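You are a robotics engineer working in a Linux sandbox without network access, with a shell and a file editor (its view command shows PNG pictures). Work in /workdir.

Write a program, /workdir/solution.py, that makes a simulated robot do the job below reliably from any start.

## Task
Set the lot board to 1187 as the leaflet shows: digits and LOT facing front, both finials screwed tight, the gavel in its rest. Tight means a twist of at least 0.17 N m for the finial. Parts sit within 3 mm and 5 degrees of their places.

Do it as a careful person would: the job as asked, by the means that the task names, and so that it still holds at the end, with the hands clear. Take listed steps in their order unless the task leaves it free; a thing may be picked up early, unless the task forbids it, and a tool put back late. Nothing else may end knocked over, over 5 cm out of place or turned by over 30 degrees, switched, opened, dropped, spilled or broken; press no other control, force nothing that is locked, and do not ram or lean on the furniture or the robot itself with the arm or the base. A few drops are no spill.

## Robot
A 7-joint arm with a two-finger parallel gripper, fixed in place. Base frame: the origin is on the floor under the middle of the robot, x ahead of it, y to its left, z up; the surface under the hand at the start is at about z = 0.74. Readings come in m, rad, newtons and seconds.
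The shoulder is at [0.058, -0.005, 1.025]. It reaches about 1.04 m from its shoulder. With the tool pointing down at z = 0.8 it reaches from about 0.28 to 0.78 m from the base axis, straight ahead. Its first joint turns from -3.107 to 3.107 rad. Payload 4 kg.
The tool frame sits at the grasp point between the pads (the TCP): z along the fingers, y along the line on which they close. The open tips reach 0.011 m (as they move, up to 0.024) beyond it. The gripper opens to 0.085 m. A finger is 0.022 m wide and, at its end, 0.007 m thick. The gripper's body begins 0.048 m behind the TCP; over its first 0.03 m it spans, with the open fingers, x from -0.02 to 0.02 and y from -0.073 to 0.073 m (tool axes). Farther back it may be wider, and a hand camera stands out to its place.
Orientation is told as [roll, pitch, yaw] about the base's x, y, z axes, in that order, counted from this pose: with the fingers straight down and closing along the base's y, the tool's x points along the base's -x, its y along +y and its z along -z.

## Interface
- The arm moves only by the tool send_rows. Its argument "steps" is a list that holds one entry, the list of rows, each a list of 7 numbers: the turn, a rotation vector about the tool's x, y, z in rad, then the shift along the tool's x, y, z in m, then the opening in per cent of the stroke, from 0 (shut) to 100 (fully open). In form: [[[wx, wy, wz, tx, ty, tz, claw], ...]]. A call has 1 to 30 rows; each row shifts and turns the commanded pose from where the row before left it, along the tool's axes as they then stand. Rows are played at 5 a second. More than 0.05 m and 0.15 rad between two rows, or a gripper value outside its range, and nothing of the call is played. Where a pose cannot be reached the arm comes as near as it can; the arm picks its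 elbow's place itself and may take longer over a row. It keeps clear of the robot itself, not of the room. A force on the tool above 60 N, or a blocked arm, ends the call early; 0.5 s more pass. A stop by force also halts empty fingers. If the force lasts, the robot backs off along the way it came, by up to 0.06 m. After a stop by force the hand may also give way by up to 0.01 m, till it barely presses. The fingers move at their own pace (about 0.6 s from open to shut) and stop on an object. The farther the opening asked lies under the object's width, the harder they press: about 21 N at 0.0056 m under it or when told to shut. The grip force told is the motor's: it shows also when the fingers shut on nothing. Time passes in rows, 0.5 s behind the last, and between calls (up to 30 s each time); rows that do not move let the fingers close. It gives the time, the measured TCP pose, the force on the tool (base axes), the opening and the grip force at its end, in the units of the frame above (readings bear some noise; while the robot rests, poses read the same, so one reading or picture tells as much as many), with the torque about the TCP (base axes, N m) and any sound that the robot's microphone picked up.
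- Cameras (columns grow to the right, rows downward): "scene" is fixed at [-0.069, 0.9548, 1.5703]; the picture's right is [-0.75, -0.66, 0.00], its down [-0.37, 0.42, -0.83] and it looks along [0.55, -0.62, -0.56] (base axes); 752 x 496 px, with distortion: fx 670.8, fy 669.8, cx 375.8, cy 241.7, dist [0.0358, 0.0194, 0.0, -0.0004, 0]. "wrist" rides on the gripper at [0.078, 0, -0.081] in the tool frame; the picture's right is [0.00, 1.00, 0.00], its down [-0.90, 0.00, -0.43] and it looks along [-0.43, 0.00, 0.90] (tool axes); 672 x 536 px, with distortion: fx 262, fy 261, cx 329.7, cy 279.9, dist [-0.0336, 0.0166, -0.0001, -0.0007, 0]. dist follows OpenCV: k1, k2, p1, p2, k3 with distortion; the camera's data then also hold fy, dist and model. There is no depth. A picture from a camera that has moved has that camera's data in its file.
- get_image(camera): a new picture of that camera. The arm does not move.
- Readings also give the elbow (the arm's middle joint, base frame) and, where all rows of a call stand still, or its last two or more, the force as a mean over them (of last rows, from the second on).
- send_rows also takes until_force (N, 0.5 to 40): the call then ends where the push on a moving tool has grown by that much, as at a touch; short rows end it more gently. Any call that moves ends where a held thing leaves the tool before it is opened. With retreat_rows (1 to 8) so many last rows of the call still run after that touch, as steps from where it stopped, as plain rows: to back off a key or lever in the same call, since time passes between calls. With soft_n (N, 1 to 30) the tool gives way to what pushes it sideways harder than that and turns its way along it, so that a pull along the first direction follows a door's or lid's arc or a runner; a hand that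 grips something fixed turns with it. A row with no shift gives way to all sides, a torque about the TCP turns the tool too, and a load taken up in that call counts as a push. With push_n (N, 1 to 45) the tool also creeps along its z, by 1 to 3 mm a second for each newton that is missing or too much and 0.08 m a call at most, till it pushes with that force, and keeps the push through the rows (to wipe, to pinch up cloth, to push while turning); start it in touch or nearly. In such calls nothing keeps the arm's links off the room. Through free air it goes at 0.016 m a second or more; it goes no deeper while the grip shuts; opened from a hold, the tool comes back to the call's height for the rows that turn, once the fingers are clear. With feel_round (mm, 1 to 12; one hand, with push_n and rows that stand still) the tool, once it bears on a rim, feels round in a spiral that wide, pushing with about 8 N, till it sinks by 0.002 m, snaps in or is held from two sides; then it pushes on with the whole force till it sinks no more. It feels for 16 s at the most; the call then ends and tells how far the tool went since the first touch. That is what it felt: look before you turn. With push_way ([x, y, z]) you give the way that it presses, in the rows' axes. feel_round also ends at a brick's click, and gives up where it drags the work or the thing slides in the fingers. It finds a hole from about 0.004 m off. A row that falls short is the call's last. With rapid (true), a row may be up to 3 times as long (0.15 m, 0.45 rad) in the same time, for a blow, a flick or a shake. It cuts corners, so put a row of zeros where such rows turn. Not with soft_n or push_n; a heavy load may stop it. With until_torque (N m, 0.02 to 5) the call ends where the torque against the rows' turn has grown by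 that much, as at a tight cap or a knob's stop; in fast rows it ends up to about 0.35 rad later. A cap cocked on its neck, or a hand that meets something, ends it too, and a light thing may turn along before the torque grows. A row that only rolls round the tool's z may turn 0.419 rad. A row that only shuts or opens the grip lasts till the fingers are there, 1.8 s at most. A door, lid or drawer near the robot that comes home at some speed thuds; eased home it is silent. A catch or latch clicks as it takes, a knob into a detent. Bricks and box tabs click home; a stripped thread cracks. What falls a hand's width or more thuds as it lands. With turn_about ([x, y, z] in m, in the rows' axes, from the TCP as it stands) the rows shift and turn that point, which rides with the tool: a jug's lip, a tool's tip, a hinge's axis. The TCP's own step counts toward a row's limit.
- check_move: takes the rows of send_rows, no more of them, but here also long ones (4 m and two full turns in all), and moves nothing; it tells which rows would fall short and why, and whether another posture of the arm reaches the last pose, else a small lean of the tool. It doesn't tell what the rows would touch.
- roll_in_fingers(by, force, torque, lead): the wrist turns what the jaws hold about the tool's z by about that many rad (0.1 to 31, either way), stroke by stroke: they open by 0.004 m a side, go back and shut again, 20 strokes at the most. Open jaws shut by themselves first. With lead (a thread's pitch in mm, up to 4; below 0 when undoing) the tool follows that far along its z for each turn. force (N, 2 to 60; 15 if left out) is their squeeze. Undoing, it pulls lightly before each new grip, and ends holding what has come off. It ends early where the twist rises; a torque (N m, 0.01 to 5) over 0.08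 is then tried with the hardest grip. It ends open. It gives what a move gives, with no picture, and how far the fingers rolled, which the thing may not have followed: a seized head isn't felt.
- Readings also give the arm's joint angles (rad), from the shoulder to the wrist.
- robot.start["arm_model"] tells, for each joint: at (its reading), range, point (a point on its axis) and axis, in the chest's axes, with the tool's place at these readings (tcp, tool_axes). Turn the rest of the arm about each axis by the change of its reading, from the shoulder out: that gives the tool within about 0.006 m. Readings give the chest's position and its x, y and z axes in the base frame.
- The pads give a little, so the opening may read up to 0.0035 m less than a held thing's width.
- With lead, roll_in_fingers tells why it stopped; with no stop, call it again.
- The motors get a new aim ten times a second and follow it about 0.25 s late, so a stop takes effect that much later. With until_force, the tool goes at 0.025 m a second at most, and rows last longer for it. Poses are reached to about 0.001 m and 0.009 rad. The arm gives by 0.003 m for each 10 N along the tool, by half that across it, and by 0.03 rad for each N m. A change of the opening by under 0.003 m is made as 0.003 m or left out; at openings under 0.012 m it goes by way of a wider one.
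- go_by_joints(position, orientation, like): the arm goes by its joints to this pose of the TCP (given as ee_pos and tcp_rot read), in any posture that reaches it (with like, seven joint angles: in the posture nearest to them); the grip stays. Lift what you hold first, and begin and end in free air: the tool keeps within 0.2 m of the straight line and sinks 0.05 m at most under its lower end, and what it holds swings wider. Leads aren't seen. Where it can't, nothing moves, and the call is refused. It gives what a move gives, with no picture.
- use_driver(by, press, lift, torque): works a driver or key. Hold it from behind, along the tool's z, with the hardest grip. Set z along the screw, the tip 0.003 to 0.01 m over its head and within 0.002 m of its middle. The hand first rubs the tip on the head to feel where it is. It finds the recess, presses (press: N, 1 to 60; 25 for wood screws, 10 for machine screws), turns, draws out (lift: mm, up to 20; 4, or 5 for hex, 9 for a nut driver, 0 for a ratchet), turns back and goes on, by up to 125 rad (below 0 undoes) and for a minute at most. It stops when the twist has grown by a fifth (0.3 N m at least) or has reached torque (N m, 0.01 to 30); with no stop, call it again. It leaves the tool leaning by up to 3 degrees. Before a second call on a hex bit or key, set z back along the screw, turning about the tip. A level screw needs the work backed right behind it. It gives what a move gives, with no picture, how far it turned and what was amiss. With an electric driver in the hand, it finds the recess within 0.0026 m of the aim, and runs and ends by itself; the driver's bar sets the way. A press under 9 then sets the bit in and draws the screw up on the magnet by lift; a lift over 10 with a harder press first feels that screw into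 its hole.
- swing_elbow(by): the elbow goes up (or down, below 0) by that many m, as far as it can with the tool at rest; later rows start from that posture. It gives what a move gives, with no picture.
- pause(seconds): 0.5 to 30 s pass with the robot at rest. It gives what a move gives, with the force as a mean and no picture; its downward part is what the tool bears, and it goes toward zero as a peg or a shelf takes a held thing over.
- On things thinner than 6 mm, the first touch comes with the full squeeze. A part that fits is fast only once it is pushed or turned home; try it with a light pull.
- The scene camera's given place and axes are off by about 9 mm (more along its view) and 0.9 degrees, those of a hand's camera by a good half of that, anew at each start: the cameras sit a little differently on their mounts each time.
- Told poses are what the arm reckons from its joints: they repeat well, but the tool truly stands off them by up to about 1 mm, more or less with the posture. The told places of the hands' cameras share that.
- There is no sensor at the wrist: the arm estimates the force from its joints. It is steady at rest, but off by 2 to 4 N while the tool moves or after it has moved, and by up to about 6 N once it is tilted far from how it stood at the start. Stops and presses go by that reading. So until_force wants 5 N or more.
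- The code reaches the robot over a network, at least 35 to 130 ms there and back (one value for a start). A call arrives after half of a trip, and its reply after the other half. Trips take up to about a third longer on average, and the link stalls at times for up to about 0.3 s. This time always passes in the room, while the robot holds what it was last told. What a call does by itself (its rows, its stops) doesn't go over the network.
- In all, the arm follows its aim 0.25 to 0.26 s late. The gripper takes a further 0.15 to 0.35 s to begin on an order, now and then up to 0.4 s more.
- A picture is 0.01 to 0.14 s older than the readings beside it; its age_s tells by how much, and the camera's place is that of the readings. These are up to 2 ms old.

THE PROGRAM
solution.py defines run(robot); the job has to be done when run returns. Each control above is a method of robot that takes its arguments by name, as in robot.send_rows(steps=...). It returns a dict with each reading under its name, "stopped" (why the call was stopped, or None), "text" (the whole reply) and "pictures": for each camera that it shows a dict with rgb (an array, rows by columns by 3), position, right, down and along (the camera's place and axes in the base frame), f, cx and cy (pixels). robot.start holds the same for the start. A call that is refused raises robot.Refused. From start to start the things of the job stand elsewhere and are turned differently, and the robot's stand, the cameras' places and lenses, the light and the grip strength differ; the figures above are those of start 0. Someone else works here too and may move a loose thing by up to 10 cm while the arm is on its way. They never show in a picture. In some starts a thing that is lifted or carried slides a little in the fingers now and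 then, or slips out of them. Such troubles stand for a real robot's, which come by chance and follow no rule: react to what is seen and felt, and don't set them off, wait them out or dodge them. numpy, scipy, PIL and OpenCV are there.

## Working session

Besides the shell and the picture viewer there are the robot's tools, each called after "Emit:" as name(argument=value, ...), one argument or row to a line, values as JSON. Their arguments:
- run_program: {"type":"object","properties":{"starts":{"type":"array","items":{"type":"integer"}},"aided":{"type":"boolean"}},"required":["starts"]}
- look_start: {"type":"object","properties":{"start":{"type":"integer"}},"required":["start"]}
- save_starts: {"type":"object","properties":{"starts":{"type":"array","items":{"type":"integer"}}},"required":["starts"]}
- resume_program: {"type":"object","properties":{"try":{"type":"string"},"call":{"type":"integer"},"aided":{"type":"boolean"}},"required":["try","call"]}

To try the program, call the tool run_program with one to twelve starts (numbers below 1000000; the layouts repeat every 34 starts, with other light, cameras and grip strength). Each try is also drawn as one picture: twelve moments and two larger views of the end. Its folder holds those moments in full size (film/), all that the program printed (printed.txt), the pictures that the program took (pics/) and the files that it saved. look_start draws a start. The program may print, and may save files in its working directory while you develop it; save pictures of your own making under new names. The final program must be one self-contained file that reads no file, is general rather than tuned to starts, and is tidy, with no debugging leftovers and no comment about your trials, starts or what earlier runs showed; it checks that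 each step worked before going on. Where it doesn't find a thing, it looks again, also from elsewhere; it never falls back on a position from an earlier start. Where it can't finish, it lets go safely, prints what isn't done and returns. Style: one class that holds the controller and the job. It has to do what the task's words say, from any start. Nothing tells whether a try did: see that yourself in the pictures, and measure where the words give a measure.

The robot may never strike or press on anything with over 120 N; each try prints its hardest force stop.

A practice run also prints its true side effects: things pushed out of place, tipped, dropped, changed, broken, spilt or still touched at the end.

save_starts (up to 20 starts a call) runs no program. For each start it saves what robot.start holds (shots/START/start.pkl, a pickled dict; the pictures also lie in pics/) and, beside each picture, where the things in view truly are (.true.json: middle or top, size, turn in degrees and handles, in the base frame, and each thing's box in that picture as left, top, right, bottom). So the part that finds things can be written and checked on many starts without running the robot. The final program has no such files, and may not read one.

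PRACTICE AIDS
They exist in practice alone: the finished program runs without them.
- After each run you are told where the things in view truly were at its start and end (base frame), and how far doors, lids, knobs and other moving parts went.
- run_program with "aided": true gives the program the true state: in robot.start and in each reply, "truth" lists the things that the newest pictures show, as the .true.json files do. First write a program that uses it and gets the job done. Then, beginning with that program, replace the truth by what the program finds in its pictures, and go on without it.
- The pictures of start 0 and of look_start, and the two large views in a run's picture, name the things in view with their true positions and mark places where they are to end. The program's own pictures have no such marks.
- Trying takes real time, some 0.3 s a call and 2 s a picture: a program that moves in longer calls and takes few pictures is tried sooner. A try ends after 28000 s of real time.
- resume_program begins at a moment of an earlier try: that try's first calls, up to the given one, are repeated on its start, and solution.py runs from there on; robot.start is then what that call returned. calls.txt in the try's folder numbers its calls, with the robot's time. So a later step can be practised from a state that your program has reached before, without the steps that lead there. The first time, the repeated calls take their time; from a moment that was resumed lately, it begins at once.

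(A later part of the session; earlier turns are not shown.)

View /tmp/v/a.jpg

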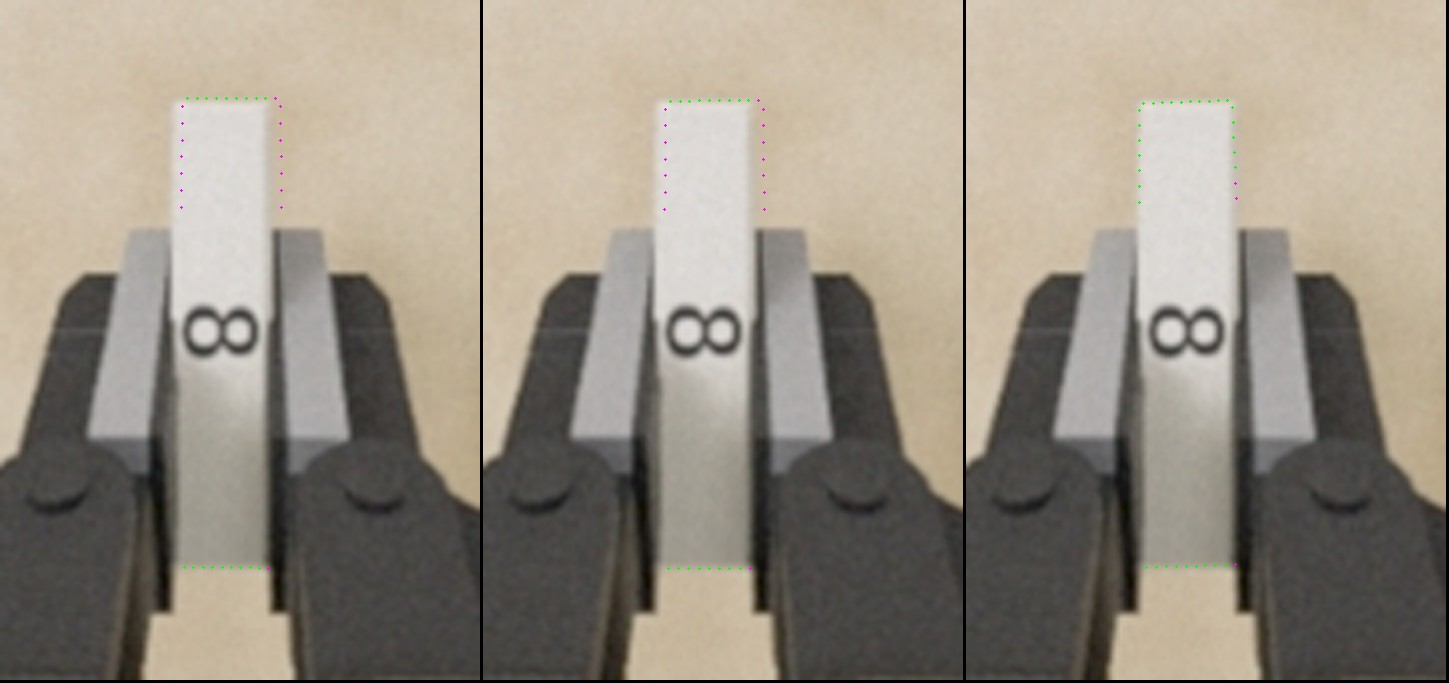

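```bash
cd /workdir && wc -l src/*.py && cat src/e_job.py
```

```text
  216 src/a_models.py
  207 src/b_vision.py
  243 src/c_search.py
  188 src/d_planning.py
  633 src/e_job.py
 1487 total


# The job.

TWIST, LEAST_TWIST = 0.25, 0.185
THREAD, PITCH = 0.006, 0.001
PATIENCE = 9
HOME = np.array([0.48, 0.1, 1.09, -np.pi / 2, 0, 0])
HOME_JOINTS = [0.25, 0.3, 0, 1.4, 0, 1.45, 1.35]
SURVEYS = [
    [(0.43, 0.35), (0.43, 0.8), (0.6, 0.85), (0.6, 0.55), (0.6, 0.2), (0.6, -0.15), (0.6, -0.5), (0.43, -0.55), (0.43, -0.1)],
    [(0.43, 0.15), (0.43, 0.6), (0.55, 0.95), (0.61, 0.7), (0.61, 0.38), (0.61, 0.03), (0.61, -0.3), (0.55, -0.7), (0.43, -0.3)],
]
BOARD_SLACK = np.array([0.003, 0.003, 0.0007, 1e-5, 1e-5, 0.01])
SEAT_SLACK = np.array([0.0004, 0.0004, 0.006, 0.01, 0.01, 0.01])
GRIP_CHANGES = [  # The slack, and the slides and tilts to start from: first the likely, then the rare.
    (np.array([0.0005, 0.0003, 0.0008, 0.005, 0.005, 0.005]), (0, 0.003, 0.006, 0.009, 0.012, 0.016), (0,)),
    (np.array([0.003, 0.0003, 0.003, 0.005, 0.1, 0.02]), (0, 0.008), (0, 0.07, -0.07, 0.15, -0.15, 0.3, -0.3)),
]
CAMERA_SLACK = np.array([0.004, 0.004, 0.007, 0.008, 0.008, 0.008])
LAST_LOOK = 0.055
HOVER = 0.02


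class Setback(Exception):
    """Something went otherwise than planned, so the job takes stock before it goes on."""


def task(name, kind, seat, entry, engaged, play=4, digit=None):
    """One part's step: its seat on the board, the height over the seat at which it meets its
    guides, the height under which it may be let go, and how far off it may seem at the end (mm)."""
    return Record(name=name, kind=kind, digit=digit, seat=frame(np.array(seat) * MM), entry=entry * MM,
                  engaged=engaged * MM, play=play * MM, done=False, tried=[], rounds=0)


class LotBoardJob:
    """Moves the arm, keeps track of the things on the table and works through the leaflet."""

    def __init__(self, robot):
        self.robot = robot
        self.reading = robot.start
        self.stance = stance_of(self.tool())
        self.opening = 0.085
        self.mounts = []
        self.fault = np.eye(4)
        self.things = []
        self.last_seen = {}
        self.board = None
        self.held = None
        self.caution = 1.0
        self.steps = [task(f"tile {k + 1} of {NUMBER}", "tile", (ROW, y, 59), 40, 12, digit=digit)
                      for k, (y, digit) in enumerate(zip(SLOTS, NUMBER))]
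        self.steps.append(task("header rail", "rail", (ROW, 0, 110), 41, 8))
        self.steps += [task(f"{side} finial", "finial", (ROW, y, 138), 5, 2.2)
                       for side, y in zip(("left", "right"), STUDS)]
        self.steps.append(task("gavel", "gavel", (-28.2, 85, 41.4), 13, 11, play=2.3))

    # Moving.

    def tool(self):
        turn = Rotation.from_euler("xyz", self.reading["tcp_rot"]).as_rotvec()
        return frame(self.reading["ee_pos"], turn) @ DOWN

    def move(self, goal, step=0.04, turn=0.12, **stops):
        """Goes straight to a stance and tells whether it got there."""
        way = between(self.stance, goal, step, turn)
        poses = [pose_of(stance) for stance in way]
        rows = [[*map(float, turn_of(change)), *map(float, change[:3, 3]), self.opening / 0.085 * 100]
                for change in (inverse(a) @ b for a, b in zip(poses, poses[1:]))]
        for first in range(0, len(rows), 30):
            self.reading = self.robot.send_rows(steps=[rows[first:first + 30]], **stops)
            self.stance = way[min(first + 30, len(rows))]
            reached = stance_of(self.tool(), self.stance[3])
            off, twisted = length((reached - self.stance).reshape(2, 3))
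            if self.reading["stopped"] or off > 0.002 or twisted > 0.015:
                self.stance = reached
            self.check_grip()
            if self.reading["stopped"] or off > 0.008 or twisted > 0.06:
                return False
        return True

    def go(self, pose, **how):
        return self.move(stance_of(pose, self.stance[3]), **how)

    def set_fingers(self, opening):
        if opening != self.opening:
            self.opening = opening
            self.reading = self.robot.send_rows(steps=[[[0, 0, 0, 0, 0, 0, opening / 0.085 * 100]]])

    def check_grip(self):
        if self.held and self.reading["gripper_width"] < self.held.width - 0.004:
            self.held = None
            raise Setback("the part slipped out of the fingers")

    def go_home(self):
        """Brings the arm over the table in its usual posture, elbow up."""
        if self.stance[2] < 1.0:
            self.move(self.raised(self.stance, 0.24))
        self.reading = self.robot.go_by_joints(position=HOME[:3].tolist(), orientation=[0, 0, HOME[3]], like=HOME_JOINTS)
        self.stance = stance_of(self.tool())

    def mind_elbow(self):
        """The elbow wanders sideways as the arm works; this brings it up again."""
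        tool = self.tool()
        sideways = np.cross(Z, tool[:3, 3] - WRIST * tool[:3, 2] - SHOULDER)
        if abs((self.reading["elbow"] - SHOULDER) @ sideways) > 0.07 * length(sideways):
            self.reading = self.robot.swing_elbow(by=0.2)

    # Planning moves.

    def others(self, item=None):
        return [other for other in self.things if other is not item]

    def body(self, tool, opening=None):
        """Points on the hand and on what it holds, with the distance that each should keep."""
        points, margin = hand_skin(round(opening or self.reading["gripper_width"], 3))
        if self.held and opening is None:
            extra = carry(self.held.grip, part_skin(self.held.part.kind))
            points, margin = np.vstack([points, extra]), np.append(margin, np.full(len(extra), 0.004))
        return carry(tool, points), margin * self.caution

    def room(self, tool, opening=None, apart_from=None):
        """What the hand has to spare at a pose, beyond its margins."""
        points, margin = self.body(tool, opening)
        return (clearance(points, self.others(apart_from)) - margin).min()

    def raised(self, stance, height):
        """The stance lifted till all is this high over the table, and drawn in or out to stay in reach."""
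        stance = stance.copy()
        stance[2] += max(0, TABLE + height - self.body(pose_of(stance))[0][:, 2].min())
        for _ in range(30):
            arm = posture(pose_of(stance))
            stance[:2] *= 0.985 if arm.stretch > 0.722 else 1.02 if arm.lean < 0.18 else 1
        return stance

    def routes(self, goal):
        start = self.stance
        if length(goal[:2] - start[:2]) < 0.05 and length(goal[3:] - start[3:]) < 0.3:
            yield [goal]
        for height in (0.06, 0.09, 0.12, 0.15, 0.19, 0.24, 0.3):
            yield [self.raised(start, height), self.raised(goal, height), goal]
        for height in (0.19, 0.3):
            first, last = self.raised(start, height), self.raised(goal, height)
            front = [np.r_[0.47, stance[1] * 0.6, stance[2], stance[3], 0, 0] for stance in (first, last)]
            yield [first, *(self.raised(stance, height) for stance in front), last, goal]

    def travel(self, pose):
        """Takes the hand to a pose by a way that is in reach and clear of all known things."""
        self.mind_elbow()
        goal = stance_of(pose)
        ends = [(end[:2, 3], min(self.room(end), 0.004) - 0.002) for end in (pose_of(self.stance), pose)]

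        def is_clear(stance):
            tool = pose_of(stance)
            needed = min(0.012, *(spare + 0.12 * length(place - stance[:2]) for place, spare in ends))
            return in_reach(tool, -0.005) and self.room(tool) >= needed

        for route in self.routes(goal):
            legs = [leg for leg in zip([self.stance, *route], route) if abs(leg[0] - leg[1]).max() > 1e-4]
            if all(is_clear(stance) for leg in legs for stance in between(*leg, 0.015, 0.08)[1:]):
                if not all(self.move(end, step=0.03 if self.held else 0.04) for _, end in legs):
                    raise Setback("the arm was stopped on its way")
                return
        raise Setback("there is no clear way for the hand")

    # Looking.

    def look(self):
        picture = self.robot.get_image(camera="wrist")["pictures"]["wrist"]
        mount = inverse(self.tool()) @ camera_pose(picture)
        self.mounts.append([*mount[:3, 3], *turn_of(mount)])
        mount = frame(*np.median(self.mounts, 0).reshape(2, 3))
        return make_view(picture, mount, self.fault, self.reading["gripper_width"])

    def viewpoint(self, target, way, yaws, distances):
        """A pose from which the camera, lying that way from the target, has it in plain view."""
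        mount = frame(*np.median(self.mounts, 0).reshape(2, 3))
        outward = np.cross(target * (1, 1, 0), Z)[:2] / length(target[:2])
        for distance, lean, yaw in itertools.product(distances, (0, 0.3, 0.55), yaws):
            tool = pose_of(np.r_[0, 0, 0, yaw, lean * outward])
            tool[:3, 3] = target + distance * way - carry(tool, mount[:3, 3])
            across, down, _ = (seen := carry(inverse(tool @ mount), target)) / seen[2]
            if abs(across) < 0.75 and -0.75 < down < 0.02 and in_reach(tool, 0.004) and self.room(tool) > 0.012:
                return tool
        return None

    def look_around(self, part, count):
        """Pictures of a part from close by and from different sides, its front first."""
        target, views, used = part.pose[:3, 3], [], []
        front = np.arctan2(-part.pose[1, 0], -part.pose[0, 0]) if part.kind in ("tile", "rail") else np.pi
        for slope, bearing in itertools.product((0.55, 0.3, 0.1), front + np.array([0, 3.1, 1, -1, 2, -2])):
            way = direction(slope, bearing)
            line = target + np.outer(np.arange(0.03, 0.2, 0.004), way)
            if len(views) < count and all(way @ other < 0.94 for other in used) \
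                    and clearance(line, self.others(part)).min() > 0.008:
                tool = self.viewpoint(target, way, (-1.57, -0.9, -2.3), (0.2, 0.25, 0.31))
                if tool is not None:
                    self.travel(tool)
                    views.append(self.look())
                    used.append(way)
        return views

    def survey(self, round_):
        views = []
        for radius, bearing in SURVEYS[round_ % 2]:
            place = SHOULDER + radius * direction(QUARTER, bearing) + Z * 0.06
            self.travel(pose_of(np.r_[place, bearing - QUARTER * (1 + round_ % 3 / 2), 0, 0]))
            views.append(self.look())
        return views

    def calibrate(self, views):
        """Finds the camera's true place on the hand from pictures of the board."""
        middle = carry(self.board.pose, (0.01, 0, 0.04))
        self.fault = self.fault @ fit(self.board, views, [], ON_TABLE, 12, camera_slack=CAMERA_SLACK)
        self.things += search("leaflet", views, self.things)
        for yaw in (-0.45, -1.57, -2.6, -3.7, -4.7):
            way = np.array([-0.2 * np.cos(yaw) - 0.1, -0.2 * np.sin(yaw), 1])
            tool = self.viewpoint(middle, way / length(way), (yaw,), (0.27, 0.32))
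            if tool is not None:
                self.travel(tool)
                views.append(self.look())
        self.fault = self.fault @ fit(self.board, views, self.others(self.board), ON_TABLE, 5, camera_slack=CAMERA_SLACK)

    def refit_board(self, views, others):
        trust, pose = best_fit("board", [self.board.pose], views, others, BOARD_SLACK, 5)
        if trust < 0.3:
            raise Setback("the board is not where it was")
        self.place_board(pose)

    def place_board(self, pose):
        self.board.pose = pose
        for item in self.things:
            if item.seat is not None:
                item.pose = pose @ item.seat

    def forget(self, item):
        """Strikes a thing from the known ones, with the piece of holder that it stood in."""
        self.last_seen[item.kind] = item.pose
        self.things = [other for other in self.things if length(other.pose[:3, 3] - item.pose[:3, 3]) > 0.005]

    def take_stock(self, round_):
        """Surveys the table, forgets what is no longer there and searches for what is missing."""
        self.set_fingers(0.085)
        views = self.survey(round_)
        for item in [item for item in self.things if item.kind in STOCK and item.seat is None]:
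            trust, pose = best_fit(item.kind, [item.pose], views, self.others(item), ON_TABLE, 4)
            if trust < 0.35:
                self.forget(item)
            elif item is self.board:
                self.place_board(pose)
        if not any(item is self.board for item in self.things):
            found = search("board", views, [item for item in self.things if item.kind == "leaflet"])
            if not found:
                raise Setback("the board is not to be seen")
            first_time, self.board = self.board is None, found[0]
            self.things.append(self.board)
            self.place_board(self.board.pose)
            if first_time:
                self.calibrate(views)
        step = next(step for step in self.steps if not step.done)
        for kind in STOCK:
            hints = [self.board.pose @ step.seat] if kind == step.kind else []
            hints += [self.last_seen.pop(kind)] if kind in self.last_seen else []
            found = search(kind, views, self.things, hints)
            self.things += found
            for item in found:
                self.read(item, views)

    def read(self, part, views):
        if part.kind == "tile":
            read_tile(part, views, self.others(part))
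        elif part.kind == "rail":
            read_rail(part, views, self.others(part))

    def study(self, part):
        """Makes sure from close by how a part lies and which way it faces."""
        views, others, poses = self.look_around(part, 2), self.others(part), [part.pose]
        if part.kind == "finial" and part.pose[2, 3] < TABLE + 0.04:
            floor = 0.024 * (part.pose[2, 3] > TABLE + 0.025)
            centre = carry(part.pose, Z * 0.005) * (1, 1, 0)
            poses += [frame(centre) @ resting("finial", 0 * X, floor)]
            poses += [frame(centre, Z * k * np.pi / 4) @ frame(Y * 0.005) @ resting("finial", turn, floor)
                      for k in range(8) for turn in (QUARTER * X, ON_ITS_HEAD)]
        trust, pose = best_fit(part.kind, poses, views, others, ON_TABLE, 8)
        free_trust, free_pose = best_fit(part.kind, [pose, shifted(pose, -Z * 0.008)], views, others, ANY_WAY, 8)
        if free_trust > trust + 0.06:
            trust, pose = free_trust, free_pose
        if trust < 0.35:
            self.forget(part)
            raise Setback(f"the {part.kind} is not where it was")
        part.pose, part.views = pose, views
        self.read(part, views)

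    def fits(self, part, step):
        """Whether a part is known to be right for a step, and which way it faces."""
        return part.digit == step.digit and (part.kind != "rail" or part.clarity > 0.2)

    def choose(self, step):
        """The part for a step, seen afresh. That may be one that has fallen on its face."""
< truncated lines 307-348 >
...which the part, turned like this and held this way, can be put down and is
        easily taken again."""
        def is_free(pose):
            shadow = carry(pose, part_skin(part.kind)) * (1, 1, 0) + Z * (TABLE + 0.022)
            return self.can_work(pose @ way.tool, way.width, 0.01, part) and clearance(shadow, self.others(part)).min() > 0.02

        def outlook(pose):
            return next((plan.way.cost for plan in self.holds(part, pose, [0.018])), 20)

        rest = resting(part.kind, turn)
        points, margin = self.body(rest @ way.tool, way.width + 0.01)
        if (rest @ way.tool)[2, 2] > -0.5 or (clearance(points, []) < margin).any():
            return None
        options = [Record(pose=pose, cost=0.25 * rank + awkwardness(pose @ way.tool))
                   for rank, spot in enumerate(self.free_spots(part))
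                   for pose in (frame((*spot, 0), Z * k * np.pi / 6) @ rest for k in range(12))]
        free = (option for option in sorted(options, key=lambda option: option.cost) if is_free(option.pose))
        best = min(itertools.islice(free, 25), key=lambda option: option.cost + outlook(option.pose), default=None)
        return best and best.pose

    def holds(self, part, pose, gaps, tried=(), ways=GRASPS):
        """The ways to take the part at this pose, each with the gap to leave between it and the
        open fingers; the easiest and least tried first."""
        options = [(way, like) for way in ways[part.kind] for like in likenesses(part.kind, pose)
                   if (like @ way.tool)[2, 2] < -0.45]
        options.sort(key=lambda option: option[0].cost + awkwardness(option[1] @ option[0].tool)
                     + 0.4 * sum(way is option[0] for way in tried))
        return (Record(way=way, pose=like, gap=gap, seat=None, rest=None) for gap in gaps for way, like in options
                if way.width + gap <= 0.085 and self.can_work(like @ way.tool, way.width, gap, part))

    def plan_to_seat(self, part, step, gaps):
        """A way to take the part by which it can be put into its seat."""
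        seats = [seat for seat in self.holds(part, self.board.pose @ step.seat, [0.01])
                 if (seat.pose @ seat.way.tool)[2, 2] < -0.82
                 and in_reach(shifted(seat.pose @ seat.way.tool, Z * (step.entry + 0.004 + HOVER)))]
        for plan in self.holds(part, part.pose, gaps, step.tried):
            for seat in seats:
                if seat.way is plan.way and self.fits(part, step):
                    plan.seat = inverse(self.board.pose) @ seat.pose
                    return plan
        return None

    def plan_to_rest(self, part, step, gaps, ways=GRASPS):
        """A way to take the part and a place on the table where it can then be taken better."""
        plans = list(itertools.islice(self.holds(part, part.pose, gaps, step.tried, ways), 60))
        upright, halfway = STAGES[part.kind]
        tries = [(plan, turn) for turns in (*zip(upright), halfway) for plan in plans for turn in turns]
        tries += [(plan, attitude(plan.pose, squared)) for squared in (True, False) for plan in plans]
        for plan, turn in tries:
            plan.rest = self.find_rest(part, turn, plan.way)
            if plan.rest is not None:
                return plan
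        return None

    def plan(self, part, step):
        """Wide margins round the hand come before narrow ones, unless they have been tried."""
        wide, narrow = (0.018, 0.01), (0.01, 0.007)
        detours = [(1.0, self.plan_to_rest, [wide]), (0.5, self.plan_to_seat, [narrow])]
        for self.caution, planner, how in [
                (1.0, self.plan_to_seat, [wide]), *detours[::-1 if step.tried else 1], (0.5, self.plan_to_rest, [narrow]),
                *((caution, self.plan_to_rest, [narrow, ODD_GRASPS]) for caution in (1.0, 0.5, 0.2))]:
            plan = planner(part, step, *how)
            if plan:
                return plan
        raise Setback(f"there is no way to take the {step.name}")

    # Handling parts.

    def pick(self, part, plan):
        way, part.pose = plan.way, plan.pose
        self.set_fingers(way.width + plan.gap)
        self.travel(backed(part.pose @ way.tool, LAST_LOOK))
        view, others = self.look(), self.others(part)
        trust, pose = best_fit(part.kind, [part.pose], [view], others, ON_TABLE * 0.3, 10)
        if trust < 0.35 or length(pose[:3, 3] - part.pose[:3, 3]) > 0.006:
            self.forget(part)
            raise Setback(f"the {part.kind} has moved")
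        part.pose = best_fit(part.kind, [part.pose], [view, *part.views], others, ON_TABLE * 0.3, 3)[1]
        tool = part.pose @ way.tool
        self.go(backed(tool, 0.035))
        if not self.go(tool, step=0.004, until_force=9):
            self.go(backed(tool, LAST_LOOK), step=0.01)
            raise Setback(f"the fingers met something beside the {part.kind}")
        self.set_fingers(0)
        self.things = self.others(part)
        if abs(self.reading["gripper_width"] - way.width) > 0.004:
            self.let_go(way.width + plan.gap)
            raise Setback(f"the fingers missed the {part.kind}")
        self.held = Record(part=part, width=way.width, grip=inverse(way.tool), taken=inverse(self.tool()) @ part.pose)
        if not self.go(shifted(tool, Z * 0.04), step=0.005, until_force=20):
            self.go(tool, step=0.005, until_force=30)
            self.let_go(way.width + plan.gap)
            raise Setback(f"the {part.kind} is stuck")

    def measure_grip(self, view):
        """Finds how the part sits in the fingers: it may have slid or swung since it was taken."""
        tool, part = view.hand.pose, self.held.part
        across = np.cross(tool[:3, 1], Z) / length(np.cross(tool[:3, 1], Z))
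        axes, results = np.column_stack([across, tool[:3, 1], np.cross(across, tool[:3, 1])]), []
        for slack, slides, tilts in GRIP_CHANGES:
            for slide, tilt in itertools.product(slides, tilts):
                trial = thing(part.kind, shifted(tool @ frame(turn=Y * tilt) @ self.held.taken, -Z * slide))
                fit(trial, [view], self.things, slack, 8, axes)
                results.append((belief(trial, [view], self.things) - 6 * slide - 40 * slack[0], trial.pose))
            trust, pose = max(results, key=lambda result: result[0])
            if trust > 0.45:
                break
        if trust < 0.2:
            raise Setback(f"the {part.kind} can't be made out in the fingers")
        part.pose, self.held.grip = pose, inverse(tool) @ pose

    def let_go(self, opening):
        """Opens the fingers and draws them back along their length."""
        self.held = None
        self.set_fingers(opening)
        self.go(backed(pose_of(self.stance), LAST_LOOK), step=0.01)

    def put_down(self, rest):
        part, width = self.held.part, self.held.width
        self.travel(shifted(rest, Z * 0.035) @ inverse(self.held.grip))
        try:
            self.measure_grip(self.look())
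        except Setback as setback:
            print(f"Putting it down by touch: {setback}.")
        tool = rest @ inverse(self.held.grip)
        self.go(shifted(tool, Z * 0.012), step=0.01, until_force=9)
        self.go(shifted(tool, -Z * 0.0005), step=0.0015, until_force=6)
        self.let_go(width + 0.012)
        part.pose = rest
        self.things.append(part)

    def line_up(self, step, seat):
        """Brings the held part right over its seat, a little above its guides."""
        part = self.held.part
        for _ in range(3):
            view = self.look()
            self.measure_grip(view)
            self.refit_board([view], [part, *self.others(self.board)])
            aim = shifted(self.board.pose @ seat, Z * (step.entry + 0.004)) @ inverse(self.held.grip)
            if self.room(aim, self.held.width) < -0.004:
                raise Setback(f"the {step.name} sits askew in the fingers")
            if length(turn_of(inverse(aim) @ view.hand.pose)) < 0.04:
                break
            self.go(shifted(aim, Z * HOVER), step=0.008, turn=0.05, until_force=9)
        for height in (0.004, 0):
            error = stance_of(shifted(aim, Z * height), self.stance[3]) - stance_of(self.tool(), self.stance[3])
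            self.move(self.stance + error, step=0.006, turn=0.05, until_force=9)

    def feel_in(self):
        """Lets the held part, which bears on a rim, feel round for the way in."""
        self.reading = self.robot.send_rows(steps=[[[0] * 7] * 3], push_n=7, feel_round=3,
                                            push_way=(-self.tool()[2, :3]).tolist())
        self.stance = stance_of(self.tool(), self.stance[3])
        self.check_grip()

    def insert(self, step, seat):
        """Lowers the held part into its seat and lets it go."""
        def is_in():
            return (self.tool() @ self.held.grip)[2, 3] - (self.board.pose @ seat)[2, 3] < step.engaged

        self.travel(shifted(self.board.pose @ seat, Z * (step.entry + 0.004 + HOVER)) @ inverse(self.held.grip))
        for _ in range(3):
            self.line_up(step, seat)
            top = self.stance[2] + HOVER
            down = self.stance - np.r_[Z * (step.entry + 0.004), 0, 0, 0]
            if not (self.move(down, step=0.001 if step.entry < 0.02 else 0.002, until_force=8) and is_in()):
                self.feel_in()
            if is_in():
                return self.let_go(self.held.width + 0.012)
            self.move(np.r_[self.stance[:2], top, self.stance[3:]], step=0.005)
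        raise Setback(f"the {step.name} won't go in")

    def inspect(self, step, part, seat):
        """Looks at a part that should be in its seat, and from more sides if it seems not to be."""
        views = [self.look()]
        self.things.append(part)
        part.pose = self.board.pose @ seat
        self.refit_board(views, self.others(self.board))
        slack = ANY_WAY / 2 if part.kind == "gavel" else SEAT_SLACK
        for more in (0, 2) if part.kind != "gavel" else (2,):
            views += self.look_around(part, more)
            starts = [shifted(self.board.pose @ seat, Z * step.entry * share) for share in (0, 0.25, 0.5)]
            trust, part.pose = best_fit(part.kind, starts, views, self.others(part), slack, 6)
            if trust > 0.3 and self.is_home(part, step):
                return
        self.forget(part)
        raise Setback(f"the {step.name} is not in its seat")

    def tighten(self, step, part):
        """Screws a finial down from where it sits on its stud."""
        def height():
            return part.pose[2, 3] - (self.board.pose @ seat)[2, 3]

        way, seat = GRASPS["finial"][0], shifted(step.seat, -Z * THREAD)
        left = np.clip(height(), 0, THREAD)
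        tool = shifted(self.board.pose @ seat, Z * left) @ way.tool
        self.set_fingers(way.width + 0.012)
        self.travel(backed(tool, 0.035))
        if not self.go(tool, step=0.004, until_force=9):
            self.go(backed(tool, LAST_LOOK), step=0.01)
            raise Setback(f"the fingers met something beside the {step.name}")
        tight = self.screw(2 * np.pi * (left / PITCH + 0.7))
        self.let_go(way.width + 0.016)
        self.travel(backed(tool, LAST_LOOK))
        self.things = self.others(part)
        self.inspect(step, part, seat)
        if not tight or height() > THREAD / 2:
            raise Setback(f"the {step.name} is not tight")

    def screw(self, angle):
        """Runs a finial down with a light grip and pulls it tight; tells whether it took the twist.
        Fingers too weak for the full twist slip round it, and then it has to bear the least one."""
        for _ in range(6):
            if angle > 1:
                if self.roll(min(angle, 20), 15, TWIST):
                    return True
                angle = 0 if self.reading["stopped"] else angle - self.reading["fingers rolled"]
        return self.roll(4, 60, TWIST) or self.roll(1, 60, LEAST_TWIST)

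    def roll(self, angle, grip, twist):
        self.reading = self.robot.roll_in_fingers(by=float(angle), force=grip, torque=twist, lead=PITCH / MM)
        self.stance, self.opening = stance_of(self.tool()), self.reading["gripper_width"]
        return "torque asked for" in self.reading["text"]

    def bring(self, step):
        """Gets a step's part into its seat, by way of the table if it must be taken anew."""
        for _ in range(5):
            part = self.choose(step)
            if self.fits(part, step) and self.is_home(part, step):
                return part
            plan = self.plan(part, step)
            step.tried.append(plan.way)
            self.pick(part, plan)
            if plan.seat is not None:
                self.insert(step, plan.seat)
                self.inspect(step, part, plan.seat)
                return part
            self.put_down(plan.rest)
        raise Setback(f"the {step.name} can't be taken the right way")

    def carry_out(self, step):
        part = self.bring(step)
        if step.kind == "finial":
            self.tighten(step, part)
        part.seat, step.done = inverse(self.board.pose) @ part.pose, True

    def free_hand(self):
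        """Puts down what the hand still holds: upright if it can, else as it hangs, and if there
        is no way to a free place, on what is right under it."""
        if self.held:
            part, way = self.held.part, Record(tool=inverse(self.held.grip), width=self.held.width)
            for turn in (*STAGES[part.kind][0], attitude(self.tool() @ self.held.grip)):
                rest = self.find_rest(part, turn, way)
                if rest is not None and (self.attempt(self.put_down, rest) or not self.held):
                    return
            self.move(self.stance - np.r_[Z * 0.4, 0, 0, 0], step=0.005, until_force=6)
            self.let_go(self.held.width + 0.012)

    def attempt(self, action, *arguments):
        """Runs an action and tells whether it went through."""
        try:
            action(*arguments)
        except (Setback, self.robot.Refused) as setback:
            print(f"Setback: {setback}.")
            return False
        return True

    def work(self, round_):
        self.free_hand()
        if round_ % 3 == 0:
            self.go_home()
        self.take_stock(round_)
        for step in self.steps:
            if not step.done:
                self.carry_out(step)
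                print(f"Done: {step.name}.")

    def run(self):
        for round_ in itertools.count():
            step = next((step for step in self.steps if not step.done), None)
            if step is None or step.rounds >= PATIENCE:
                break
            step.rounds += 1
            self.attempt(self.work, round_)
        self.attempt(self.free_hand)
        self.attempt(self.go_home)
        for step in self.steps:
            if not step.done:
                print(f"Not done: {step.name}.")


def run(robot):
    LotBoardJob(robot).run()
```

```bash
cd /workdir && sed -n 304,352p src/e_job.py; cat src/b_vision.py
```

```text
        for part in loose:
            self.study(part)
            if self.fits(part, step) or part.digit is None and not holder_under(part.kind, part.pose):
                return part
        raise Setback(f"the {step.name} is not to be seen")

    def is_home(self, part, step):
        """Whether a part sits in a step's seat; a finial need only be on its stud."""
        for pose in likenesses(part.kind, part.pose):
            off = inverse(self.board.pose @ step.seat) @ pose
            if part.kind == "finial":
                return length(off[:2, 3]) < 0.005 and off[2, 3] < 0.005
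            if length(off[:3, 3]) < step.play and length(turn_of(off)) < 0.06:
                return True
        return False

    # Planning grasps.

    def can_work(self, tool, width, gap, part):
        """Whether the hand can come to a pose, close there, and leave again."""
        return all(in_reach(pose, 0.003) for pose in (tool, backed(tool, LAST_LOOK), shifted(tool, Z * 0.04))) \
            and all(self.room(pose, opening, part) >= 0 for pose, opening in (
                (tool, width), (tool, width + gap), (backed(tool, 0.025), width + gap),
                (backed(tool, LAST_LOOK), width + gap), (shifted(tool, Z * 0.03), width)))

    def free_spots(self, part):
        """Places on the table in front of the robot that lie well apart, the roomiest first."""
        spots = np.array(list(itertools.product(np.arange(0.38, 0.63, 0.03), np.arange(-0.34, 0.4, 0.04))))
        taken = np.vstack([carry(item.pose, part_skin(item.kind)[::7])[:, :2] for item in self.others(part)])
        space = np.array([length(taken - spot).min() for spot in spots])
        chosen = []
        for spot in spots[np.argsort(0.15 * length(spots - (0.46, 0)) - space.clip(None, 0.13))]:
            if len(chosen) < 12 and all(length(spot - other) > 0.055 for other in chosen):
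                chosen.append(spot)
        return chosen

    def find_rest(self, part, turn, way):
        """A pose at which the part, turned like this and held this way, can be put down and is
        easily taken again."""
        def is_free(pose):
            shadow = carry(pose, part_skin(part.kind)) * (1, 1, 0) + Z * (TABLE + 0.022)
            return self.can_work(pose @ way.tool, way.width, 0.01, part) and clearance(shadow, self.others(part)).min() > 0.02

        def outlook(pose):
            return next((plan.way.cost for plan in self.holds(part, pose, [0.018])), 20)

        rest = resting(part.kind, turn)
        points, margin = self.body(rest @ way.tool, way.width + 0.01)
        if (rest @ way.tool)[2, 2] > -0.5 or (clearance(points, []) < margin).any():


# Pictures.

def ramp(values, zero, one):
    return np.clip((values - zero) / (one - zero), 0, 1)


def project(view, points):
    """Pixels and depths of points given in the base frame."""
    seen = carry(inverse(view.camera), points)
    depth = np.maximum(seen[..., 2:], 1e-3)
    return seen[..., :2] / depth * view.focus + view.centre, depth[..., 0]


def rays(view, pixels):
    """The directions through pixels, scaled to a depth of 1."""
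    flat = (pixels - view.centre) / view.focus
    return np.concatenate([flat, np.ones_like(flat[..., :1])], -1) @ view.camera[:3, :3].T


def sample(image, pixels):
    """The image's values at an array of pixels that has two leading axes."""
    return cv2.remap(image, pixels.astype(np.float32), None, cv2.INTER_LINEAR,
                     borderMode=cv2.BORDER_REPLICATE)


def within(view, pixels, border):
    return ((pixels >= border) & (pixels < np.array(view.rgb.shape[1::-1]) - border)).all(-1)


def pixel_grid(view, step):
    rows, columns = view.rgb.shape[:2]
    return np.stack(np.meshgrid(np.arange(0., columns, step), np.arange(0., rows, step)), -1)


def cast(view, things, pixels):
    """What the models put at pixels: depth, tint, and the index of the thing."""
    ways = rays(view, pixels.reshape(-1, 2))
    depth, tint, owner = np.full(len(ways), np.inf), np.full(len(ways), NOTHING), np.full(len(ways), -1)
    square = (ways ** 2).sum(1)
    for index, item in enumerate([*things, view.hand]):
        eye = carry(inverse(item.pose), view.camera[:3, 3])
        local = ways @ item.pose[:3, :3]
        for part in item.solids:
            offset = part.middle - eye
            near = np.flatnonzero(offset @ offset - (local @ offset) ** 2 / square < part.half @ part.half)
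            if not len(near):
                continue
            slope = local[near] @ part.planes[:, :3].T + 1e-12
            cross = -(part.planes[:, :3] @ eye + part.planes[:, 3]) / slope
            enter = np.where(slope < 0, cross, 0).max(1)
            leave = np.where(slope > 0, cross, np.inf).min(1)
            hit = (enter < leave) & (enter < depth[near])
            depth[near[hit]], tint[near[hit]], owner[near[hit]] = enter[hit], part.tint, index
    return [values.reshape(pixels.shape[:-1]) for values in (depth, tint, owner)]


def tint_maps(view):
    """How well each pixel fits each tint, judged against the colour of the mat."""
    logs = np.log(cv2.GaussianBlur(view.rgb, (0, 0), 0.6) + 4)
    colour = np.stack([logs[..., 0] - logs[..., 1], logs[..., 1] - logs[..., 2], logs[..., 1]], -1)
    ways = rays(view, pixel_grid(view, 4))
    eye = view.camera[:3, 3]
    spots = eye + ways * (TABLE - eye[2]) / np.minimum(ways[..., 2:], -1e-3)
    seen = colour[::4, ::4][(abs(spots[..., 0] - 0.6) < 0.33) & (abs(spots[..., 1]) < 0.52)]
    seen = seen[(seen[:, 0] < 0.36) & (seen[:, 1] > 0.1) & (seen[:, 2] > np.log(60))]
    mat = np.median(seen, 0) if len(seen) > 100 else (0.12, 0.3, 5)
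    red, yellow, light = np.moveaxis(colour - mat, -1, 0).astype(np.float32)
    maps = {
        RED: ramp(red - 0.5 * np.maximum(yellow, 0), 0.1, 0.25) * ramp(yellow, 0.6, 0.35),
        WHITE: ramp(-yellow - red, 0.08, 0.2) * ramp(light, -1.1, -0.7),
        BRASS: ramp(yellow, 0.25, 0.5) * ramp(yellow - red, -0.05, 0.15),
        WOOD: ramp(yellow + 1.5 * red, 0.17, 0.35) * ramp(yellow - red, -0.15, 0),
        DARK: ramp(light, -0.7, -1.2),
    }
    return [(255 * maps[tint]).astype(np.uint8) for tint in sorted(maps)]


def make_view(picture, mount, fault, opening):
    """A picture freed of distortion, with its camera. mount is the camera's told place on
    the tool, fault the step from there to its true place."""
    lens = np.array([[picture["f"], 0, picture["cx"]], [0, picture["fy"], picture["cy"]], [0, 0, 1]])
    maps = cv2.initUndistortRectifyMap(lens, np.array(picture["dist"], float), None, lens,
                                       picture["rgb"].shape[1::-1], cv2.CV_32FC1)
    told = camera_pose(picture)
    view = Record(rgb=cv2.remap(picture["rgb"].astype(np.float32), *maps, cv2.INTER_CUBIC,
                                borderMode=cv2.BORDER_REPLICATE).clip(0, 255),
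                  focus=np.diag(lens)[:2], centre=lens[:2, 2], camera=told @ fault,
                  hand=Record(pose=told @ inverse(mount), solids=hand_model(round(opening, 3))[:7]))
    view.tints = tint_maps(view)
    return view


def camera_pose(picture):
    axes = np.array([picture["right"], picture["down"], picture["along"]]).T
    return frame(picture["position"], Rotation.from_matrix(axes).as_rotvec())


# Fitting outlines.

def outline(view, item, others):
    """Points on the edges of a thing that should show in a view, with their outward
    normals in the picture and the tint inside them (NOTHING at a crease)."""
    eye = carry(inverse(item.pose), view.camera[:3, 3])
    found = []
    for part in item.solids:
        facing = (part.planes[:, :3] @ eye + part.planes[:, 3] > 0)[part.faces].sum(1)
        chosen = (facing == 1) | ((facing == 2) & part.sharp)
        ends, crease = part.ends[chosen], facing[chosen] == 2
        pixels, depth = project(view, carry(item.pose, ends))
        run = pixels[:, 1] - pixels[:, 0]
        spans = np.where(depth.min(1) > 0.01, length(run), 0).clip(0, 900)
        count = np.round(np.minimum(spans / 2.5, 2.5 * np.sqrt(spans)) + 0.2).astype(int)
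        edge = np.repeat(np.arange(len(ends)), count)
        share = (np.arange(len(edge)) - (np.cumsum(count) - count)[edge] + 0.5) / count[edge]
        normal = run[edge, ::-1] * (1, -1) / length(run[edge])[:, None]
        inner = project(view, carry(item.pose, part.points.mean(0)))[0]
        normal *= np.sign(((pixels[edge, 0] - inner) * normal).sum(1) + 1e-9)[:, None]
        points = ends[edge, 0] + share[:, None] * (ends[edge, 1] - ends[edge, 0])
        found.append((points, normal, np.full(len(edge), part.tint), crease[edge]))
    points, normal, tint, crease = map(np.concatenate, zip(*found))
    pixels, depth = project(view, carry(item.pose, points))
    beside = pixels[:, None] + normal[:, None] * np.array([-0.7, 1.5, 3])[:, None]
    depths, tints, owner = cast(view, [item, *others], beside)
    shows = (owner[:, 0] == 0) & (tints[:, 0] == tint) & (depths[:, 0] > depth - 0.012)
    contrast = (tints[:, 1] != tint) & (depths[:, 1] > depth - 0.008) | crease
    keep = shows & contrast & (tints[:, 1:] != HAND).all(1) & within(view, pixels, 8)
    return points[keep], normal[keep], np.where(crease, NOTHING, tint)[keep]


def find_edges(view, pixels, normal, tint, reach):
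    """For each outline point the offset along its normal to the likeliest edge, and how
    clear that edge is, from 0 to 1."""
    steps = np.arange(-reach - 3, reach + 3.1, 0.5)
    line = pixels[:, None] + normal[:, None] * steps[:, None]
    along = (normal[:, ::-1] * (1, -1))[:, None]
    colours = sum(sample(view.rgb, line + k * along) for k in (-1, 0, 1)) / 3
    slope = length(colours[:, 2:] - colours[:, :-2])[:, 4:-4]
    fits = np.zeros(line.shape[:2])
    for kind in set(tint) - {NOTHING}:
        fits[tint == kind] = sample(view.tints[kind], line[tint == kind]) / 255
    drop = (fits[:, :-12] + fits[:, 2:-10] - fits[:, 10:-2] - fits[:, 12:]) / 2
    drop[tint == NOTHING] = 0.3
    before, peak, after = slope[:, :-2], slope[:, 1:-1], slope[:, 2:]
    clear = (peak >= before) * (peak > after) * peak ** 2 / (peak ** 2 + 100) * ramp(drop, -0.25, 0.6)
    best = (clear * peak ** 0.3 * np.exp(-0.7 * (steps[6:-6] / reach) ** 2)).argmax(1)
    before, peak, after, clear = (a[np.arange(len(best)), best] for a in (before, peak, after, clear))
    return steps[6:-6][best] + 0.25 * (after - before) / np.maximum(2 * peak - before - after, 1e-6), clear


def fit(item, views, others, slack, reach=8, axes=np.eye(3), camera_slack=None):
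    """Moves a thing till its outline lies on the edges in the views. slack tells how far it
    may plausibly shift along and turn about the axes. With camera_slack the camera's place on
    the tool is fitted too; that correction is returned."""
    slack = np.concatenate([slack, np.full(6, 1e-9) if camera_slack is None else camera_slack])
    start, cameras, twist = item.pose, [view.camera for view in views], np.zeros(12)
    for span in [reach] * 2 + [r for r in (12, 8, 5, 3) if r < reach] + [2, 2]:
        marks = []
        for view in views:
            points, normal, tint = outline(view, item, others)
            if len(points):
                pixels = project(view, carry(item.pose, points))[0]
                offset, clear = find_edges(view, pixels, normal, tint, span)
                marks.append((view, points, normal, (pixels * normal).sum(1) + offset, clear))
        for tolerance in np.array([1, 0.6, 0.35, 0.2]) * span:
            matrix, vector = np.diag(slack ** -2.), -twist / slack ** 2
            for view, points, normal, target, clear in marks:
                world = carry(item.pose, points)
                seen = carry(inverse(view.camera), world)
                miss = (project(view, world)[0] * normal).sum(1) - target
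                pull = normal * view.focus / seen[:, 2:]
                pull = np.column_stack([pull, -(pull * seen[:, :2]).sum(1) / seen[:, 2]])
                force = pull @ view.camera[:3, :3].T
                rows = np.hstack([force @ axes, np.cross(world - item.pose[:3, 3], force) @ axes,
                                  -pull, -np.cross(seen, pull)])
                weight = clear / (1 + (miss / tolerance) ** 2) ** 2 / (1 + 0.5 * tolerance ** 2)
                matrix += rows.T @ (rows * weight[:, None])
                vector -= rows.T @ (miss * weight)
            twist += slack * np.linalg.solve(matrix * np.outer(slack, slack), vector * slack)
            item.pose = (frame(start[:3, 3] + axes @ twist[:3], axes @ twist[3:6])
                         @ shifted(start, -start[:3, 3]))
            if camera_slack is not None:
                for view, camera in zip(views, cameras):
                    view.camera = camera @ frame(twist[6:9], twist[9:])
    return frame(twist[6:9], twist[9:])


def belief(item, views, others):
    """How well the views bear out a thing's colour and all sides of its outline, from 0 to 1."""
    sides, inside = [[], [], [], []], [np.zeros(2)]
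    for view in views:
        points, normal, tint = outline(view, item, others)
        if len(points):
            pixels = project(view, carry(item.pose, points))[0]
            offset, clear = find_edges(view, pixels, normal, tint, 2)
            side = np.round(np.arctan2(normal[:, 1], normal[:, 0]) / np.pi * 2).astype(int) % 4
            for k, marks in enumerate(sides):
                marks.extend((clear * ramp(abs(offset), 2.2, 1.2))[side == k])
            spots = np.stack(np.meshgrid(*np.linspace(pixels.min(0), pixels.max(0), 16).T), -1)
            _, tints, owner = cast(view, [item, *others], spots)
            inside += [sample(view.tints[kind], spots)[(owner == 0) & (tints == kind)] / 255
                       for kind in set(tint) - {NOTHING}]
    shares = [np.mean(marks) + 0.02 for marks in sides if len(marks) >= 4]
    if len(shares) < 2:
        return 0.0
    return np.exp(np.log(shares).mean()) * ramp(np.concatenate(inside).mean(), 0.05, 0.5)
```

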